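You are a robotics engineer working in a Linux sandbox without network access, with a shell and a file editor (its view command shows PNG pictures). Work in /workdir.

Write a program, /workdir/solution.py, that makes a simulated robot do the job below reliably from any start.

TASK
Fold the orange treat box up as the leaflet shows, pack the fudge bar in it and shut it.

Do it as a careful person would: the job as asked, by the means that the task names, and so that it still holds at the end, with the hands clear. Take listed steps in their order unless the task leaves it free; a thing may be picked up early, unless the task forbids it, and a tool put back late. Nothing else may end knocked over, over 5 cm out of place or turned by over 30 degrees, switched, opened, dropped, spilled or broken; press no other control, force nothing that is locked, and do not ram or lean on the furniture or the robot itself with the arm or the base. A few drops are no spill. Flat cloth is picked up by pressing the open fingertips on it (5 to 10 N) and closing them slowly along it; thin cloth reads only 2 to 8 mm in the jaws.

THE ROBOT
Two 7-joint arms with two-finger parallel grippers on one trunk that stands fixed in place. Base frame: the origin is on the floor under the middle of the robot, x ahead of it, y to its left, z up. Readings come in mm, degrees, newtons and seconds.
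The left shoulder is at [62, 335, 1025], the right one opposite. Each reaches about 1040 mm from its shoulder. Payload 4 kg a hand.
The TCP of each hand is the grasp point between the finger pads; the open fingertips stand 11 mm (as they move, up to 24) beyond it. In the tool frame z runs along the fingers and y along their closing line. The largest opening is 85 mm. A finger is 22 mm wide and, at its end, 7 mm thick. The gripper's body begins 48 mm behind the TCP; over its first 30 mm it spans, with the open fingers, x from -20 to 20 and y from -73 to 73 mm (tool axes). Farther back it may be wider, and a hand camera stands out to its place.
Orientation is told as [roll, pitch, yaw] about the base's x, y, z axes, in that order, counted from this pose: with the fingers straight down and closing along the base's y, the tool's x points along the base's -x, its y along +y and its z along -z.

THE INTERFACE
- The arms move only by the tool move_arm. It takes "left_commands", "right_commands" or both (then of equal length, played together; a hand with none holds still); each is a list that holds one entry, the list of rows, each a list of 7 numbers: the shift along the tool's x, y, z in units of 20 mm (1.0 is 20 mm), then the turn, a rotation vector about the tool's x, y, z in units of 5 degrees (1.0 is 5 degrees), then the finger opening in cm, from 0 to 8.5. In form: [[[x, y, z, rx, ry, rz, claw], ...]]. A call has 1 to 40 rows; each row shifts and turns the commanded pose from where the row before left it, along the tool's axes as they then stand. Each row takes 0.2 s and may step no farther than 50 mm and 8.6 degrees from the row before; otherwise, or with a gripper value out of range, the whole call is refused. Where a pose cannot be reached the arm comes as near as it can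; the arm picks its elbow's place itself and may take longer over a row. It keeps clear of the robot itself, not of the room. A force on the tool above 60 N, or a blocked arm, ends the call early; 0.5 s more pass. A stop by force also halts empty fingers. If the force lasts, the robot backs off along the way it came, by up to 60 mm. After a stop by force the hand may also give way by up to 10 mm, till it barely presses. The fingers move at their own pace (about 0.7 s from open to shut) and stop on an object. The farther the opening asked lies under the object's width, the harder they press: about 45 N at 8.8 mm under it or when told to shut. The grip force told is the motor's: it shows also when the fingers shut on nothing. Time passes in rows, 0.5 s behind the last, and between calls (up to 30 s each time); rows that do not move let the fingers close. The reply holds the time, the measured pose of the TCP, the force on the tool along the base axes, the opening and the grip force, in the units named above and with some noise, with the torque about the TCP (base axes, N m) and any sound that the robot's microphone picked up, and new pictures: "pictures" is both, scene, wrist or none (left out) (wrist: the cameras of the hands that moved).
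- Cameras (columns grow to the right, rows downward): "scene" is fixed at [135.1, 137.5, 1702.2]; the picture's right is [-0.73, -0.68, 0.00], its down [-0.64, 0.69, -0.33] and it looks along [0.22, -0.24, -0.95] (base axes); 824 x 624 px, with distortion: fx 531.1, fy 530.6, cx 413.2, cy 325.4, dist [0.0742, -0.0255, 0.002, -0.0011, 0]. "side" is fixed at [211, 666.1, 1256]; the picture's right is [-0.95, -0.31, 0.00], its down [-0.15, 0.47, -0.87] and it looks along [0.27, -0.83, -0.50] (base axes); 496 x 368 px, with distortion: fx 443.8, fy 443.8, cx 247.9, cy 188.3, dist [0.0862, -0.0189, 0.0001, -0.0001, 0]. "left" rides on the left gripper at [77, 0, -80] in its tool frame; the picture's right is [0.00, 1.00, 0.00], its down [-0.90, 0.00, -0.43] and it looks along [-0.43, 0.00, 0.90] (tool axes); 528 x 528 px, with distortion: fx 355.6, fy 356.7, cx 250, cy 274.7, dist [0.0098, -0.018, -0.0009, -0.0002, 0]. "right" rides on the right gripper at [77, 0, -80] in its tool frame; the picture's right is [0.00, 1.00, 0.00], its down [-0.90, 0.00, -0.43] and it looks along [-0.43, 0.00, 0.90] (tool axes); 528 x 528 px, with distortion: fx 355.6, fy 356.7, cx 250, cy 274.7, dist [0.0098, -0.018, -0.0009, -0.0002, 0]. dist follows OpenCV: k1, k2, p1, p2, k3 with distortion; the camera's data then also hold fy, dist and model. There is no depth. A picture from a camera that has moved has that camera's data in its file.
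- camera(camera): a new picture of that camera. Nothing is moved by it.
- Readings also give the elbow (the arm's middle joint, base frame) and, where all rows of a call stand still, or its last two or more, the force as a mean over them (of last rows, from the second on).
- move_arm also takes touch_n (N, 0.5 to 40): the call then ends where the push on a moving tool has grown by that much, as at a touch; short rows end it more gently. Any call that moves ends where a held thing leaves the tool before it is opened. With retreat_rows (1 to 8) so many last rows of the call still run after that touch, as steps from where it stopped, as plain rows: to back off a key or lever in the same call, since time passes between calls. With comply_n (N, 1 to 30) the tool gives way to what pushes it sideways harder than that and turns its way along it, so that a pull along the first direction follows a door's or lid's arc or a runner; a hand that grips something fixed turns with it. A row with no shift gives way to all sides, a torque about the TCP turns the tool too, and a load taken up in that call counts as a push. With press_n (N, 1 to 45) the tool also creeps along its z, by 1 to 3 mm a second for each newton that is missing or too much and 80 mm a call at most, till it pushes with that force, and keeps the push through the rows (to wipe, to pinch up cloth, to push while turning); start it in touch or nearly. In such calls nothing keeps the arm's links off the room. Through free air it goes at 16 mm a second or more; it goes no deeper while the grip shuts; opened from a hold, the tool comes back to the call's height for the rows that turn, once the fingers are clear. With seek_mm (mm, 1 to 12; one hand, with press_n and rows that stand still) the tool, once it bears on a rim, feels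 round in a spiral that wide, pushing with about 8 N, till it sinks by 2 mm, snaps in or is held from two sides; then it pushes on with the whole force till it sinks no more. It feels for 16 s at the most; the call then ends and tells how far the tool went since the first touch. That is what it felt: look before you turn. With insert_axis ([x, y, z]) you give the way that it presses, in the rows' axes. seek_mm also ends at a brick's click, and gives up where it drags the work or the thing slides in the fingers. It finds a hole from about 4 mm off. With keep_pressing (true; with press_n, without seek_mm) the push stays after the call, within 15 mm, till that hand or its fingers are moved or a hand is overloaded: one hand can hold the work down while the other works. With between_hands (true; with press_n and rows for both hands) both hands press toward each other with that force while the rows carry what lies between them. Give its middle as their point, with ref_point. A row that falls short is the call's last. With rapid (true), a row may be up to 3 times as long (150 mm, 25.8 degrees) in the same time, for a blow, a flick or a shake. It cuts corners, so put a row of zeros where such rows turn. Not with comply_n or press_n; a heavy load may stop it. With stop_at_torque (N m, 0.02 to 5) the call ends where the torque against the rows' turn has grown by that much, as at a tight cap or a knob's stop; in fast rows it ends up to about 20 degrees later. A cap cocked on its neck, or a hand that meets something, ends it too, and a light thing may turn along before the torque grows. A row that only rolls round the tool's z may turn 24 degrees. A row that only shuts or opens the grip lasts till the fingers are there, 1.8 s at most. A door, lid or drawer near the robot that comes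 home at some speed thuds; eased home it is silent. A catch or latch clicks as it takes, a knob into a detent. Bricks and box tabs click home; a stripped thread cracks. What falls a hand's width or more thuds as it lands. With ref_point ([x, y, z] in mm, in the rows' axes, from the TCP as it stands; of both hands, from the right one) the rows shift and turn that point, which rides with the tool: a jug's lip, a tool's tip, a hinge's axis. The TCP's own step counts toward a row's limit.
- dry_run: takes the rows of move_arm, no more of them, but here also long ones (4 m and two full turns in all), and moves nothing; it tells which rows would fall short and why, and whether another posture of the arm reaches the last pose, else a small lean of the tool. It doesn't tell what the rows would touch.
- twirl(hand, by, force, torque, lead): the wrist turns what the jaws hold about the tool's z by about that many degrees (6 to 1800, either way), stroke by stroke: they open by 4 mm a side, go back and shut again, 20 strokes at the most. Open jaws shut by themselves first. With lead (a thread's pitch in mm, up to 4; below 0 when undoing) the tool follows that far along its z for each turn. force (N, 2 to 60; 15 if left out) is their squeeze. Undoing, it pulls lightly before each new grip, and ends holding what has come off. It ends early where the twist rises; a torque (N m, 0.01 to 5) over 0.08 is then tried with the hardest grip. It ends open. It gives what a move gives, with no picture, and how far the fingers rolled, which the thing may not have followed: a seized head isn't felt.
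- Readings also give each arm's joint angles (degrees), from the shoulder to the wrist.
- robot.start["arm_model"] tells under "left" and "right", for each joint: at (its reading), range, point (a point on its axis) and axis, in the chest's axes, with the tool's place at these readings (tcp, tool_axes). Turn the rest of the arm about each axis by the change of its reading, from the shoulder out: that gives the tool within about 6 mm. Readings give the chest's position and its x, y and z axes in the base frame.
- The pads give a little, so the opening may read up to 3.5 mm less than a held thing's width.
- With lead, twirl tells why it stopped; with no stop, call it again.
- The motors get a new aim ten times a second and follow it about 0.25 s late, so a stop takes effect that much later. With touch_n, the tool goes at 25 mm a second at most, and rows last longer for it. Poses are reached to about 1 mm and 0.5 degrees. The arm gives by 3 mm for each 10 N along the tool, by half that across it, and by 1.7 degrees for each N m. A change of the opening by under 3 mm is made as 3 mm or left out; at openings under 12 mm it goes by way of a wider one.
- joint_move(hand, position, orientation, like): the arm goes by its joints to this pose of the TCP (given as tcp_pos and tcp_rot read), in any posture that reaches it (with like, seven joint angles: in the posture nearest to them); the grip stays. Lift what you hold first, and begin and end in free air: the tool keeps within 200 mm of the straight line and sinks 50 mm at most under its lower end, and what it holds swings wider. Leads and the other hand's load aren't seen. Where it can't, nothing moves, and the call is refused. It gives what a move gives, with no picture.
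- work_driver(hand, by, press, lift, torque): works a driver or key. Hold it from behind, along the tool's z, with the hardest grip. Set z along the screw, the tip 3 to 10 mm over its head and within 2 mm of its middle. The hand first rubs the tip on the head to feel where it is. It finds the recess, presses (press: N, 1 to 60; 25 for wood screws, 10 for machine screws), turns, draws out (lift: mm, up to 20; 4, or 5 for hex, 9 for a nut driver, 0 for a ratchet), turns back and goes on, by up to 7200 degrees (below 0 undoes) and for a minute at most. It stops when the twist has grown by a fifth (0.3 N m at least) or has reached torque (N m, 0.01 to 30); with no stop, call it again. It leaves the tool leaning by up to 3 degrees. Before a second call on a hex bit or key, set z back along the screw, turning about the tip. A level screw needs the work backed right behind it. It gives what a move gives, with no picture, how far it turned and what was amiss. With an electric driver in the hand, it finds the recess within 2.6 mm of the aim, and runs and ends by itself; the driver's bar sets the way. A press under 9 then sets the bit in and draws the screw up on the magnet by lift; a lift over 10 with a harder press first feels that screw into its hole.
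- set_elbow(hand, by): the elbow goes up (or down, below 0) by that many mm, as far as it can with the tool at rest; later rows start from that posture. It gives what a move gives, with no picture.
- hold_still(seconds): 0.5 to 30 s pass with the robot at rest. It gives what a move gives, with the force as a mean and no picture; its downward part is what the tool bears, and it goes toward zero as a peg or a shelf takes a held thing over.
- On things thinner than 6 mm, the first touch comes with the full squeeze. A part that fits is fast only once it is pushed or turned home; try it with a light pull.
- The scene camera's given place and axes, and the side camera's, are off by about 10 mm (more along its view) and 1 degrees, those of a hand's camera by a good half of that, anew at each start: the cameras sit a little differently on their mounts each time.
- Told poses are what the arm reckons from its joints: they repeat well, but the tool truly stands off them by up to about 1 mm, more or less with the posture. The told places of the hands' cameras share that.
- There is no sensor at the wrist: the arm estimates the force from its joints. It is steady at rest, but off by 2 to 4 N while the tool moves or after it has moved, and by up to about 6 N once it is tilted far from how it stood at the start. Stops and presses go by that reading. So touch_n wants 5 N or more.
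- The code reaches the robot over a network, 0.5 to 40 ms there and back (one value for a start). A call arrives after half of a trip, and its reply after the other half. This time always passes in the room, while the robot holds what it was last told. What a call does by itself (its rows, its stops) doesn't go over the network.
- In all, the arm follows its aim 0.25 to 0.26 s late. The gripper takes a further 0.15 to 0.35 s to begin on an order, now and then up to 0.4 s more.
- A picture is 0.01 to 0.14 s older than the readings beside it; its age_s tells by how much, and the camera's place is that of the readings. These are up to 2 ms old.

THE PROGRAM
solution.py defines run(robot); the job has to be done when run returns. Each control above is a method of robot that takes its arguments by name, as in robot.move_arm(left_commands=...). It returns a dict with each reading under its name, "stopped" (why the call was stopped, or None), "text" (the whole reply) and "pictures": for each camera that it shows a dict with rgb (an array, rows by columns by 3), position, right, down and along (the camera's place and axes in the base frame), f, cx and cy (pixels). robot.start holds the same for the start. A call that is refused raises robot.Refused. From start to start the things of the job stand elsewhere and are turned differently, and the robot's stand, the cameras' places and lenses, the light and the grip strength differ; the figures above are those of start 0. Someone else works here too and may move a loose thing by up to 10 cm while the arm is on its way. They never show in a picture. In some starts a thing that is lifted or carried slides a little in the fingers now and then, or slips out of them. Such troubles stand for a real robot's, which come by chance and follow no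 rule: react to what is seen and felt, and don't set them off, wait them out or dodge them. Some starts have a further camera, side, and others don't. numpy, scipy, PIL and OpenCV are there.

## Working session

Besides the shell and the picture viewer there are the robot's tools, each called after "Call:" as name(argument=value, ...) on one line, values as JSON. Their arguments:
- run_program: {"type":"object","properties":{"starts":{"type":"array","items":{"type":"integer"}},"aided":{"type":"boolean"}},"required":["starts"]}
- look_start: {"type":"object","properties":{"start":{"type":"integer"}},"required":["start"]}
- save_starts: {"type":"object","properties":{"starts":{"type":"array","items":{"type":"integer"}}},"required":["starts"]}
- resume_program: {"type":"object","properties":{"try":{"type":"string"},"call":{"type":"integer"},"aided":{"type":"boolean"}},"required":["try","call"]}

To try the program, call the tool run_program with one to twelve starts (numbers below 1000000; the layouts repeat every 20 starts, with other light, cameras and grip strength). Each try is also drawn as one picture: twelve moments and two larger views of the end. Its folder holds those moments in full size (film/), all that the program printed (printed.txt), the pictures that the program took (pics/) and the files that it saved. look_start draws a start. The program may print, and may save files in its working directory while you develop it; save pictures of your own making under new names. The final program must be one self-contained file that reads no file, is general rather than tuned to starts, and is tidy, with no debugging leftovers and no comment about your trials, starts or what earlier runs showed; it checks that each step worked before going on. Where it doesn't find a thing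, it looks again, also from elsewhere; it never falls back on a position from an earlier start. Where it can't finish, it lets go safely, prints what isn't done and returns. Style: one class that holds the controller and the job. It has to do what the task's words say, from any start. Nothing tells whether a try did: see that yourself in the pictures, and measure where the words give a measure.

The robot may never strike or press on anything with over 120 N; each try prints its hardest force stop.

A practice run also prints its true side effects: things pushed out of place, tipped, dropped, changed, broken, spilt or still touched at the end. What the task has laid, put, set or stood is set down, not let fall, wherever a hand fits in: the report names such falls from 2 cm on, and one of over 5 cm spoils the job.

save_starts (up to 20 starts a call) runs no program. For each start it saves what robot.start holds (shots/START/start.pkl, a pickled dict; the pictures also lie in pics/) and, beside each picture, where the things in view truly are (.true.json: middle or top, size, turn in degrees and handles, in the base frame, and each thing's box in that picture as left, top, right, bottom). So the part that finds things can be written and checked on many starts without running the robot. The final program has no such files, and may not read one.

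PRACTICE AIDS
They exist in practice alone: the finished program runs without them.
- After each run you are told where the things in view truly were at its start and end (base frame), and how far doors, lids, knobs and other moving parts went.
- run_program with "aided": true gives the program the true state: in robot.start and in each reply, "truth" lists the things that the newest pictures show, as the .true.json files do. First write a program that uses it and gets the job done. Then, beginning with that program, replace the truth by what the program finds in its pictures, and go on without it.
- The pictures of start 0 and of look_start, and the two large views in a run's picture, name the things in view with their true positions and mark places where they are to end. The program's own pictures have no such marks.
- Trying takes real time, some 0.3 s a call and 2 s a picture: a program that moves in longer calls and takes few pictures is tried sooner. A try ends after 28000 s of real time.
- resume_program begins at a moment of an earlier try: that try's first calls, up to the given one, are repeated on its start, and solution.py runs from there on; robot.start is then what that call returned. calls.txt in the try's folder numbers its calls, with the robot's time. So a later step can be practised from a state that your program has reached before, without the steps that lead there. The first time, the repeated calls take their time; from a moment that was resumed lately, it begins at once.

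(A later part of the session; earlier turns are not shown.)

Call:
run_program(starts=[118,119,220,221,222,223])

```text
start 118: the program ran to its end; ended at 929 s after 382 calls; force stops 0; side effects: none; picture: runs/098_start118/film.png
truly, at the start (base frame, mm): orange treat box middle [502.0, -103.0, 741.0], turned -156.0 degrees; fudge bar middle [429.0, 62.0, 751.0], turned 164.0 degrees; orange treat box inside top [503.0, -107.0, 743.0], turned -156.0 degrees; orange treat box right lid wing middle [478.0, -282.0, 741.0], turned to 0.0 degrees (shut 90.0, open 0.0); orange treat box right back ear middle [434.0, -216.0, 741.0], turned to 0.0 degrees (shut 90.0, open 0.0); orange treat box back wall middle [533.0, -173.0, 741.0], turned to -0.0 degrees (shut 90.0, open 0.0); orange treat box lid middle [564.0, -242.0, 741.0], turned to -0.0 degrees (shut 90.0, open 0.0); orange treat box right outer wall middle [399.0, -149.0, 741.0], turned to -0.0 degrees (shut 90.0, open 0.0); orange treat box tuck flap middle [593.0, -308.0, 741.0], turned to -0.0 degrees (shut 90.0, open 0.0); orange treat box right wall top middle [373.0, -160.0, 741.0], turned to 0.0 degrees (shut 90.0, open 0.0); orange treat box front wall middle [470.0, -33.0, 741.0], turned to 0.0 degrees (shut 90.0, open 0.0); orange treat box right inner wall middle [348.0, -172.0, 741.0], turned to 0.0 degrees (shut 90.0, open 0.0); orange treat box left front ear middle [569.0, 10.0, 741.0], turned to -0.0 degrees (shut 90.0, open 0.0); orange treat box left lid wing middle [651.0, -205.0, 741.0], turned to 0.0 degrees (shut 90.0, open 0.0); orange treat box left back ear middle [631.0, -128.0, 741.0], turned to 0.0 degrees (shut 90.0, open 0.0); orange treat box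 right front ear middle [373.0, -78.0, 741.0], turned to -0.0 degrees (shut 90.0, open 0.0)
truly, at the end (base frame, mm): orange treat box middle [491.0, 0.0, 741.0], turned -91.0 degrees; fudge bar middle [483.0, 0.0, 754.0], turned 89.0 degrees; orange treat box inside top [495.0, 0.0, 743.0], turned -91.0 degrees; orange treat box back wall middle [543.0, -1.0, 766.0], turned to 91.1 degrees (shut 90.0, open 0.0); orange treat box lid middle [492.0, 0.0, 788.0], turned to 91.5 degrees (shut 90.0, open 0.0); orange treat box left wall top middle [493.0, 85.0, 791.0], turned to 90.0 degrees (shut 90.0, open 0.0); orange treat box left back ear middle [523.0, 84.0, 764.0], turned to 89.4 degrees (shut 90.0, open 0.0); orange treat box left lid wing middle [493.0, 77.0, 771.0], turned to 88.6 degrees (shut 90.0, open 0.0); orange treat box left inner wall middle [493.0, 81.0, 766.0], turned to 89.2 degrees (shut 90.0, open 0.0); orange treat box right wall top middle [489.0, -86.0, 791.0], turned to 89.7 degrees (shut 90.0, open 0.0); orange treat box left outer wall middle [493.0, 88.0, 766.0], turned to 89.4 degrees (shut 90.0, open 0.0); orange treat box right back ear middle [519.0, -86.0, 764.0], turned to 89.4 degrees (shut 90.0, open 0.0); orange treat box right lid wing middle [490.0, -78.0, 771.0], turned to 88.6 degrees (shut 90.0, open 0.0); orange treat box right inner wall middle [490.0, -82.0, 767.0], turned to 89.5 degrees (shut 90.0, open 0.0); orange treat box left front ear middle [463.0, 85.0, 765.0], turned to 89.4 degrees (shut 90.0, open 0.0); orange treat box right outer wall middle [489.0, -89.0, 766.0], turned to 89.4 degrees (shut 90.0, open 0.0)
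truly, parts that move: orange treat box right lid wing turns from 90 (shut) to 0 (open) degrees: 0 at the start, -0.1 to 94.7 on the way, 88.6 at the end; orange treat box right back ear turns from 90 (shut) to 0 (open) degrees: 0 at the start, -1.4 to 169.6 on the way, 89.4 at the end; orange treat box back wall turns from 90 (shut) to 0 (open) degrees: -0 at the start, -0 to 135.6 on the way, 91.1 at the end; orange treat box lid turns from 90 (shut) to 0 (open) degrees: -0 at the start, -0.7 to 91.5 on the way, 91.5 at the end; orange treat box right outer wall turns from 90 (shut) to 0 (open) degrees: -0 at the start, -0 to 90.6 on the way, 89.4 at the end; orange treat box tuck flap turns from 90 (shut) to 0 (open) degrees: -0 at the start, -0 to 110.1 on the way, 87.9 at the end; orange treat box right wall top turns from 90 (shut) to 0 (open) degrees: 0 at the start, -3.1 to 90.9 on the way, 89.7 at the end; orange treat box front wall turns from 90 (shut) to 0 (open) degrees: 0 at the start, 0 to 137.2 on the way, 89.3 at the end
The box is folded, packed and shut.

start 119: the program ran to its end; ended at 961 s after 420 calls; force stops 0; side effects: none; picture: runs/098_start119/film.png
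truly, at the start (base frame, mm): orange treat box middle [438.0, -155.0, 741.0], turned -63.0 degrees; fudge bar middle [450.0, 88.0, 751.0], turned 68.0 degrees; orange treat box inside top [442.0, -153.0, 743.0], turned -63.0 degrees; orange treat box right inner wall middle [514.0, -305.0, 741.0], turned to 0.0 degrees (shut 90.0, open 0.0); orange treat box left back ear middle [457.0, -25.0, 741.0], turned to 0.0 degrees (shut 90.0, open 0.0); orange treat box left lid wing middle [533.0, -2.0, 741.0], turned to 0.0 degrees (shut 90.0, open 0.0); orange treat box right wall top middle [502.0, -281.0, 741.0], turned to 0.0 degrees (shut 90.0, open 0.0); orange treat box left inner wall middle [363.0, -5.0, 741.0], turned to 0.0 degrees (shut 90.0, open 0.0); orange treat box left wall top middle [375.0, -29.0, 741.0], turned to 0.0 degrees (shut 90.0, open 0.0); orange treat box right outer wall middle [489.0, -256.0, 741.0], turned to -0.0 degrees (shut 90.0, open 0.0); orange treat box right front ear middle [419.0, -285.0, 741.0], turned to -0.0 degrees (shut 90.0, open 0.0); orange treat box left outer wall middle [387.0, -54.0, 741.0], turned to -0.0 degrees (shut 90.0, open 0.0); orange treat box right back ear middle [554.0, -217.0, 741.0], turned to 0.0 degrees (shut 90.0, open 0.0); orange treat box back wall middle [507.0, -120.0, 741.0], turned to -0.0 degrees (shut 90.0, open 0.0); orange treat box lid middle [574.0, -87.0, 741.0], turned to -0.0 degrees (shut 90.0, open 0.0); orange treat box left front ear middle [322.0, -93.0, 741.0], turned to -0.0 degrees (shut 90.0, open 0.0)
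truly, at the end (base frame, mm): orange treat box middle [492.0, 5.0, 741.0], turned -89.0 degrees; fudge bar middle [483.0, 5.0, 754.0], turned 91.0 degrees; orange treat box inside top [496.0, 5.0, 743.0], turned -89.0 degrees; orange treat box back wall middle [544.0, 6.0, 766.0], turned to 91.1 degrees (shut 90.0, open 0.0); orange treat box lid middle [492.0, 5.0, 788.0], turned to 91.5 degrees (shut 90.0, open 0.0); orange treat box left wall top middle [490.0, 90.0, 791.0], turned to 89.4 degrees (shut 90.0, open 0.0); orange treat box left back ear middle [519.0, 90.0, 764.0], turned to 89.4 degrees (shut 90.0, open 0.0); orange treat box left lid wing middle [490.0, 82.0, 771.0], turned to 88.6 degrees (shut 90.0, open 0.0); orange treat box left inner wall middle [490.0, 86.0, 767.0], turned to 89.8 degrees (shut 90.0, open 0.0); orange treat box left outer wall middle [490.0, 93.0, 766.0], turned to 89.4 degrees (shut 90.0, open 0.0); orange treat box right wall top middle [493.0, -80.0, 791.0], turned to 88.3 degrees (shut 90.0, open 0.0); orange treat box right back ear middle [522.0, -80.0, 764.0], turned to 89.4 degrees (shut 90.0, open 0.0); orange treat box right lid wing middle [493.0, -73.0, 771.0], turned to 88.6 degrees (shut 90.0, open 0.0); orange treat box right inner wall middle [493.0, -77.0, 767.0], turned to 90.9 degrees (shut 90.0, open 0.0); orange treat box left front ear middle [460.0, 89.0, 765.0], turned to 89.4 degrees (shut 90.0, open 0.0); orange treat box right outer wall middle [493.0, -84.0, 766.0], turned to 89.4 degrees (shut 90.0, open 0.0)
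truly, parts that move: orange treat box right inner wall turns from 90 (shut) to 0 (open) degrees: 0 at the start, 0 to 109.2 on the way, 90.9 at the end; orange treat box left back ear turns from 90 (shut) to 0 (open) degrees: 0 at the start, -1.3 to 165.4 on the way, 89.4 at the end; orange treat box left lid wing turns from 90 (shut) to 0 (open) degrees: 0 at the start, -0.3 to 95.3 on the way, 88.6 at the end; orange treat box right wall top turns from 90 (shut) to 0 (open) degrees: 0 at the start, -3.1 to 88.8 on the way, 88.3 at the end; orange treat box left inner wall turns from 90 (shut) to 0 (open) degrees: 0 at the start, 0 to 107 on the way, 89.8 at the end; orange treat box left wall top turns from 90 (shut) to 0 (open) degrees: 0 at the start, -2.6 to 91.5 on the way, 89.4 at the end; orange treat box right outer wall turns from 90 (shut) to 0 (open) degrees: -0 at the start, -0 to 90.6 on the way, 89.4 at the end; orange treat box right front ear turns from 90 (shut) to 0 (open) degrees: -0 at the start, -5 to 172 on the way, 89.4 at the end
The box is folded, packed and shut.

start 220: the program ran to its end; ended at 952 s after 402 calls; force stops 0; side effects: none; picture: runs/098_start220/film.png
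truly, at the start (base frame, mm): orange treat box middle [315.0, -154.0, 741.0], turned -102.0 degrees; fudge bar middle [336.0, 173.0, 751.0], turned -146.0 degrees; orange treat box inside top [318.0, -155.0, 743.0], turned -102.0 degrees; orange treat box right lid wing middle [445.0, -279.0, 741.0], turned to 0.0 degrees (shut 90.0, open 0.0); orange treat box left lid wing middle [485.0, -94.0, 741.0], turned to 0.0 degrees (shut 90.0, open 0.0); orange treat box left back ear middle [411.0, -65.0, 741.0], turned to 0.0 degrees (shut 90.0, open 0.0); orange treat box left inner wall middle [350.0, 10.0, 741.0], turned to 0.0 degrees (shut 90.0, open 0.0); orange treat box right back ear middle [366.0, -275.0, 741.0], turned to 0.0 degrees (shut 90.0, open 0.0); orange treat box left wall top middle [344.0, -17.0, 741.0], turned to 0.0 degrees (shut 90.0, open 0.0); box leaflet middle [751.0, -116.0, 873.0], turned -96.0 degrees; orange treat box tuck flap middle [534.0, -202.0, 741.0], turned to -0.0 degrees (shut 90.0, open 0.0); orange treat box left outer wall middle [339.0, -44.0, 741.0], turned to -0.0 degrees (shut 90.0, open 0.0); orange treat box lid middle [464.0, -187.0, 741.0], turned to -0.0 degrees (shut 90.0, open 0.0); orange treat box right inner wall middle [279.0, -319.0, 741.0], turned to 0.0 degrees (shut 90.0, open 0.0); orange treat box right wall top middle [285.0, -292.0, 741.0], turned to 0.0 degrees (shut 90.0, open 0.0); orange treat box right outer wall middle [291.0, -265.0, 741.0], turned to -0.0 degrees (shut 90.0, open 0.0)
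truly, at the end (base frame, mm): orange treat box middle [495.0, 1.0, 741.0], turned -91.0 degrees; fudge bar middle [487.0, 0.0, 754.0], turned 89.0 degrees; orange treat box inside top [499.0, 1.0, 743.0], turned -91.0 degrees; orange treat box back wall middle [547.0, 1.0, 766.0], turned to 91.1 degrees (shut 90.0, open 0.0); orange treat box lid middle [495.0, 1.0, 788.0], turned to 91.5 degrees (shut 90.0, open 0.0); orange treat box left wall top middle [496.0, 86.0, 791.0], turned to 88.0 degrees (shut 90.0, open 0.0); orange treat box left back ear middle [525.0, 86.0, 764.0], turned to 89.4 degrees (shut 90.0, open 0.0); orange treat box left lid wing middle [496.0, 79.0, 771.0], turned to 88.6 degrees (shut 90.0, open 0.0); orange treat box left inner wall middle [496.0, 83.0, 767.0], turned to 91.1 degrees (shut 90.0, open 0.0); orange treat box right wall top middle [494.0, -84.0, 790.0], turned to 92.4 degrees (shut 90.0, open 0.0); orange treat box left outer wall middle [496.0, 90.0, 766.0], turned to 89.4 degrees (shut 90.0, open 0.0); orange treat box right back ear middle [523.0, -84.0, 764.0], turned to 89.4 degrees (shut 90.0, open 0.0); orange treat box right lid wing middle [494.0, -76.0, 771.0], turned to 88.6 degrees (shut 90.0, open 0.0); orange treat box right inner wall middle [494.0, -80.0, 766.0], turned to 86.8 degrees (shut 90.0, open 0.0); orange treat box left front ear middle [465.0, 87.0, 765.0], turned to 89.4 degrees (shut 90.0, open 0.0); orange treat box right outer wall middle [494.0, -87.0, 766.0], turned to 89.4 degrees (shut 90.0, open 0.0)
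truly, parts that move: orange treat box right lid wing turns from 90 (shut) to 0 (open) degrees: 0 at the start, 0 to 94.4 on the way, 88.6 at the end; orange treat box left lid wing turns from 90 (shut) to 0 (open) degrees: 0 at the start, -0.2 to 95.1 on the way, 88.6 at the end; orange treat box left back ear turns from 90 (shut) to 0 (open) degrees: 0 at the start, -1.2 to 161.4 on the way, 89.4 at the end; orange treat box left inner wall turns from 90 (shut) to 0 (open) degrees: 0 at the start, 0 to 109.6 on the way, 91.1 at the end; orange treat box right back ear turns from 90 (shut) to 0 (open) degrees: 0 at the start, -1 to 162.7 on the way, 89.4 at the end; orange treat box left wall top turns from 90 (shut) to 0 (open) degrees: 0 at the start, -3.9 to 89.4 on the way, 88 at the end; orange treat box tuck flap turns from 90 (shut) to 0 (open) degrees: -0 at the start, -0 to 110 on the way, 88 at the end; orange treat box left outer wall turns from 90 (shut) to 0 (open) degrees: -0 at the start, -0.1 to 90.6 on the way, 89.4 at the end
The box is folded, packed and shut.

start 221: the program ran to its end; ended at 886 s after 354 calls; force stops 0; side effects: none; picture: runs/098_start221/film.png
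truly, at the start (base frame, mm): orange treat box middle [427.0, -17.0, 741.0], turned -173.0 degrees; fudge bar middle [330.0, 290.0, 751.0], turned 151.0 degrees; orange treat box inside top [427.0, -21.0, 743.0], turned -173.0 degrees; orange treat box left back ear middle [543.0, -79.0, 741.0], turned to 0.0 degrees (shut 90.0, open 0.0); orange treat box left lid wing middle [540.0, -158.0, 741.0], turned to 0.0 degrees (shut 90.0, open 0.0); orange treat box left outer wall middle [539.0, -3.0, 741.0], turned to -0.0 degrees (shut 90.0, open 0.0); orange treat box left wall top middle [567.0, 0.0, 741.0], turned to 0.0 degrees (shut 90.0, open 0.0); orange treat box back wall middle [436.0, -94.0, 741.0], turned to -0.0 degrees (shut 90.0, open 0.0); orange treat box left inner wall middle [594.0, 4.0, 741.0], turned to 0.0 degrees (shut 90.0, open 0.0); orange treat box lid middle [446.0, -168.0, 741.0], turned to -0.0 degrees (shut 90.0, open 0.0); orange treat box left front ear middle [524.0, 71.0, 741.0], turned to -0.0 degrees (shut 90.0, open 0.0); orange treat box tuck flap middle [454.0, -240.0, 741.0], turned to -0.0 degrees (shut 90.0, open 0.0); orange treat box front wall middle [417.0, 59.0, 741.0], turned to 0.0 degrees (shut 90.0, open 0.0); box leaflet middle [788.0, 31.0, 873.0], turned -95.0 degrees; orange treat box right lid wing middle [352.0, -181.0, 741.0], turned to 0.0 degrees (shut 90.0, open 0.0); orange treat box right back ear middle [330.0, -106.0, 741.0], turned to 0.0 degrees (shut 90.0, open 0.0)
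truly, at the end (base frame, mm): orange treat box middle [490.0, 2.0, 741.0], turned -90.0 degrees; fudge bar middle [480.0, 2.0, 754.0], turned 90.0 degrees; orange treat box inside top [494.0, 2.0, 743.0], turned -90.0 degrees; orange treat box back wall middle [542.0, 2.0, 766.0], turned to 91.1 degrees (shut 90.0, open 0.0); orange treat box lid middle [491.0, 2.0, 788.0], turned to 91.5 degrees (shut 90.0, open 0.0); orange treat box left wall top middle [491.0, 88.0, 790.0], turned to 92.0 degrees (shut 90.0, open 0.0); orange treat box left back ear middle [520.0, 87.0, 764.0], turned to 89.5 degrees (shut 90.0, open 0.0); orange treat box left lid wing middle [491.0, 80.0, 771.0], turned to 88.6 degrees (shut 90.0, open 0.0); orange treat box left inner wall middle [491.0, 84.0, 766.0], turned to 87.2 degrees (shut 90.0, open 0.0); orange treat box right wall top middle [489.0, -83.0, 790.0], turned to 92.0 degrees (shut 90.0, open 0.0); orange treat box left outer wall middle [491.0, 91.0, 766.0], turned to 89.4 degrees (shut 90.0, open 0.0); orange treat box right back ear middle [519.0, -83.0, 764.0], turned to 89.5 degrees (shut 90.0, open 0.0); orange treat box right lid wing middle [490.0, -75.0, 771.0], turned to 88.6 degrees (shut 90.0, open 0.0); orange treat box right inner wall middle [489.0, -79.0, 766.0], turned to 87.2 degrees (shut 90.0, open 0.0); orange treat box left front ear middle [460.0, 88.0, 765.0], turned to 89.4 degrees (shut 90.0, open 0.0); orange treat box right outer wall middle [489.0, -86.0, 766.0], turned to 89.4 degrees (shut 90.0, open 0.0)
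truly, parts that move: orange treat box left back ear turns from 90 (shut) to 0 (open) degrees: 0 at the start, -1.3 to 162.7 on the way, 89.5 at the end; orange treat box left lid wing turns from 90 (shut) to 0 (open) degrees: 0 at the start, -0.4 to 94.6 on the way, 88.6 at the end; orange treat box left outer wall turns from 90 (shut) to 0 (open) degrees: -0 at the start, -0.1 to 90.6 on the way, 89.4 at the end; orange treat box left wall top turns from 90 (shut) to 0 (open) degrees: 0 at the start, -3 to 94.4 on the way, 92 at the end; orange treat box back wall turns from 90 (shut) to 0 (open) degrees: -0 at the start, -0 to 135.3 on the way, 91.1 at the end; orange treat box left inner wall turns from 90 (shut) to 0 (open) degrees: 0 at the start, 0 to 109.1 on the way, 87.2 at the end; orange treat box lid turns from 90 (shut) to 0 (open) degrees: -0 at the start, -1.2 to 91.5 on the way, 91.5 at the end; orange treat box left front ear turns from 90 (shut) to 0 (open) degrees: -0 at the start, -4.7 to 172 on the way, 89.4 at the end
The box is folded, packed and shut.

start 222: the program ran to its end; ended at 925 s after 387 calls; force stops 0; side effects: none; picture: runs/098_start222/film.png
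truly, at the start (base frame, mm): orange treat box middle [418.0, -176.0, 741.0], turned -68.0 degrees; fudge bar middle [420.0, 129.0, 751.0], turned -156.0 degrees; orange treat box inside top [422.0, -175.0, 743.0], turned -68.0 degrees; orange treat box right inner wall middle [482.0, -332.0, 741.0], turned to 0.0 degrees (shut 90.0, open 0.0); orange treat box right wall top middle [471.0, -307.0, 741.0], turned to 0.0 degrees (shut 90.0, open 0.0); orange treat box right outer wall middle [461.0, -281.0, 741.0], turned to -0.0 degrees (shut 90.0, open 0.0); orange treat box right front ear middle [389.0, -305.0, 741.0], turned to -0.0 degrees (shut 90.0, open 0.0); orange treat box right back ear middle [529.0, -247.0, 741.0], turned to 0.0 degrees (shut 90.0, open 0.0); orange treat box left back ear middle [447.0, -48.0, 741.0], turned to 0.0 degrees (shut 90.0, open 0.0); orange treat box left lid wing middle [524.0, -31.0, 741.0], turned to 0.0 degrees (shut 90.0, open 0.0); orange treat box left inner wall middle [354.0, -21.0, 741.0], turned to 0.0 degrees (shut 90.0, open 0.0); orange treat box left wall top middle [365.0, -46.0, 741.0], turned to 0.0 degrees (shut 90.0, open 0.0); orange treat box left outer wall middle [375.0, -72.0, 741.0], turned to -0.0 degrees (shut 90.0, open 0.0); orange treat box right lid wing middle [596.0, -206.0, 741.0], turned to 0.0 degrees (shut 90.0, open 0.0); orange treat box front wall middle [347.0, -205.0, 741.0], turned to 0.0 degrees (shut 90.0, open 0.0); orange treat box back wall middle [489.0, -147.0, 741.0], turned to -0.0 degrees (shut 90.0, open 0.0)
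truly, at the end (base frame, mm): orange treat box middle [493.0, 1.0, 741.0], turned -90.0 degrees; fudge bar middle [483.0, -1.0, 754.0], turned 89.0 degrees; orange treat box inside top [497.0, 1.0, 743.0], turned -90.0 degrees; orange treat box back wall middle [545.0, 1.0, 766.0], turned to 91.1 degrees (shut 90.0, open 0.0); orange treat box lid middle [493.0, 1.0, 788.0], turned to 91.5 degrees (shut 90.0, open 0.0); orange treat box left wall top middle [493.0, 86.0, 791.0], turned to 88.8 degrees (shut 90.0, open 0.0); orange treat box left back ear middle [522.0, 86.0, 764.0], turned to 89.4 degrees (shut 90.0, open 0.0); orange treat box left lid wing middle [493.0, 78.0, 771.0], turned to 88.6 degrees (shut 90.0, open 0.0); orange treat box left inner wall middle [493.0, 82.0, 767.0], turned to 90.4 degrees (shut 90.0, open 0.0); orange treat box right wall top middle [492.0, -84.0, 791.0], turned to 88.2 degrees (shut 90.0, open 0.0); orange treat box left outer wall middle [493.0, 89.0, 766.0], turned to 89.4 degrees (shut 90.0, open 0.0); orange treat box right back ear middle [522.0, -84.0, 764.0], turned to 89.4 degrees (shut 90.0, open 0.0); orange treat box right lid wing middle [493.0, -76.0, 771.0], turned to 88.6 degrees (shut 90.0, open 0.0); orange treat box right inner wall middle [492.0, -80.0, 767.0], turned to 91.0 degrees (shut 90.0, open 0.0); orange treat box left front ear middle [463.0, 86.0, 765.0], turned to 89.4 degrees (shut 90.0, open 0.0); orange treat box right outer wall middle [492.0, -88.0, 766.0], turned to 89.4 degrees (shut 90.0, open 0.0)
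truly, parts that move: orange treat box right inner wall turns from 90 (shut) to 0 (open) degrees: 0 at the start, 0 to 109.6 on the way, 91 at the end; orange treat box right wall top turns from 90 (shut) to 0 (open) degrees: 0 at the start, -3 to 89 on the way, 88.2 at the end; orange treat box right outer wall turns from 90 (shut) to 0 (open) degrees: -0 at the start, -0 to 90.6 on the way, 89.4 at the end; orange treat box right front ear turns from 90 (shut) to 0 (open) degrees: -0 at the start, -4.5 to 172 on the way, 89.4 at the end; orange treat box right back ear turns from 90 (shut) to 0 (open) degrees: 0 at the start, -1 to 160 on the way, 89.4 at the end; orange treat box left back ear turns from 90 (shut) to 0 (open) degrees: 0 at the start, -1.3 to 167.4 on the way, 89.4 at the end; orange treat box left lid wing turns from 90 (shut) to 0 (open) degrees: 0 at the start, -0.6 to 94.5 on the way, 88.6 at the end; orange treat box left inner wall turns from 90 (shut) to 0 (open) degrees: 0 at the start, 0 to 109.3 on the way, 90.4 at the end
The box is folded, packed and shut.

start 223: the program ran to its end; ended at 936 s after 395 calls; force stops 0; side effects: none; picture: runs/098_start223/film.png
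truly, at the start (base frame, mm): orange treat box middle [341.0, -127.0, 741.0], turned -80.0 degrees; fudge bar middle [342.0, 154.0, 751.0], turned 25.0 degrees; orange treat box inside top [345.0, -126.0, 743.0], turned -80.0 degrees; orange treat box right lid wing middle [508.0, -194.0, 741.0], turned to 0.0 degrees (shut 90.0, open 0.0); orange treat box right back ear middle [434.0, -220.0, 741.0], turned to 0.0 degrees (shut 90.0, open 0.0); orange treat box right inner wall middle [370.0, -293.0, 741.0], turned to 0.0 degrees (shut 90.0, open 0.0); orange treat box right wall top middle [365.0, -266.0, 741.0], turned to 0.0 degrees (shut 90.0, open 0.0); box leaflet middle [790.0, -138.0, 873.0], turned -99.0 degrees; orange treat box right outer wall middle [360.0, -238.0, 741.0], turned to -0.0 degrees (shut 90.0, open 0.0); orange treat box left back ear middle [397.0, -8.0, 741.0], turned to 0.0 degrees (shut 90.0, open 0.0); orange treat box left lid wing middle [476.0, -7.0, 741.0], turned to 0.0 degrees (shut 90.0, open 0.0); orange treat box tuck flap middle [562.0, -89.0, 741.0], turned to -0.0 degrees (shut 90.0, open 0.0); orange treat box left inner wall middle [312.0, 39.0, 741.0], turned to 0.0 degrees (shut 90.0, open 0.0); orange treat box lid middle [491.0, -101.0, 741.0], turned to -0.0 degrees (shut 90.0, open 0.0); orange treat box left wall top middle [316.0, 12.0, 741.0], turned to 0.0 degrees (shut 90.0, open 0.0); orange treat box back wall middle [417.0, -114.0, 741.0], turned to -0.0 degrees (shut 90.0, open 0.0)
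truly, at the end (base frame, mm): orange treat box middle [491.0, 1.0, 741.0], turned -90.0 degrees; fudge bar middle [483.0, 0.0, 754.0], turned -90.0 degrees; orange treat box inside top [495.0, 1.0, 743.0], turned -90.0 degrees; orange treat box back wall middle [543.0, 1.0, 766.0], turned to 91.1 degrees (shut 90.0, open 0.0); orange treat box lid middle [492.0, 1.0, 788.0], turned to 91.5 degrees (shut 90.0, open 0.0); orange treat box left wall top middle [492.0, 86.0, 791.0], turned to 87.7 degrees (shut 90.0, open 0.0); orange treat box left back ear middle [521.0, 86.0, 764.0], turned to 89.4 degrees (shut 90.0, open 0.0); orange treat box left lid wing middle [492.0, 79.0, 771.0], turned to 88.6 degrees (shut 90.0, open 0.0); orange treat box left inner wall middle [492.0, 83.0, 767.0], turned to 91.5 degrees (shut 90.0, open 0.0); orange treat box right wall top middle [491.0, -84.0, 791.0], turned to 89.0 degrees (shut 90.0, open 0.0); orange treat box left outer wall middle [492.0, 90.0, 766.0], turned to 89.4 degrees (shut 90.0, open 0.0); orange treat box right back ear middle [520.0, -84.0, 764.0], turned to 89.4 degrees (shut 90.0, open 0.0); orange treat box right lid wing middle [491.0, -76.0, 771.0], turned to 88.6 degrees (shut 90.0, open 0.0); orange treat box right inner wall middle [491.0, -80.0, 767.0], turned to 90.1 degrees (shut 90.0, open 0.0); orange treat box left front ear middle [462.0, 87.0, 765.0], turned to 89.4 degrees (shut 90.0, open 0.0); orange treat box right outer wall middle [491.0, -87.0, 766.0], turned to 89.4 degrees (shut 90.0, open 0.0)
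truly, parts that move: orange treat box right lid wing turns from 90 (shut) to 0 (open) degrees: 0 at the start, -0.1 to 94.6 on the way, 88.6 at the end; orange treat box right back ear turns from 90 (shut) to 0 (open) degrees: 0 at the start, -1 to 161.3 on the way, 89.4 at the end; orange treat box right inner wall turns from 90 (shut) to 0 (open) degrees: 0 at the start, 0 to 109.9 on the way, 90.1 at the end; orange treat box right wall top turns from 90 (shut) to 0 (open) degrees: 0 at the start, -2.7 to 91.9 on the way, 89 at the end; orange treat box right outer wall turns from 90 (shut) to 0 (open) degrees: -0 at the start, -0 to 90.5 on the way, 89.4 at the end; orange treat box left back ear turns from 90 (shut) to 0 (open) degrees: 0 at the start, -1.4 to 163.6 on the way, 89.4 at the end; orange treat box left lid wing turns from 90 (shut) to 0 (open) degrees: 0 at the start, 0 to 95.1 on the way, 88.6 at the end; orange treat box tuck flap turns from 90 (shut) to 0 (open) degrees: -0 at the start, -0 to 110.1 on the way, 87.9 at the end
The box is folded, packed and shut.
```

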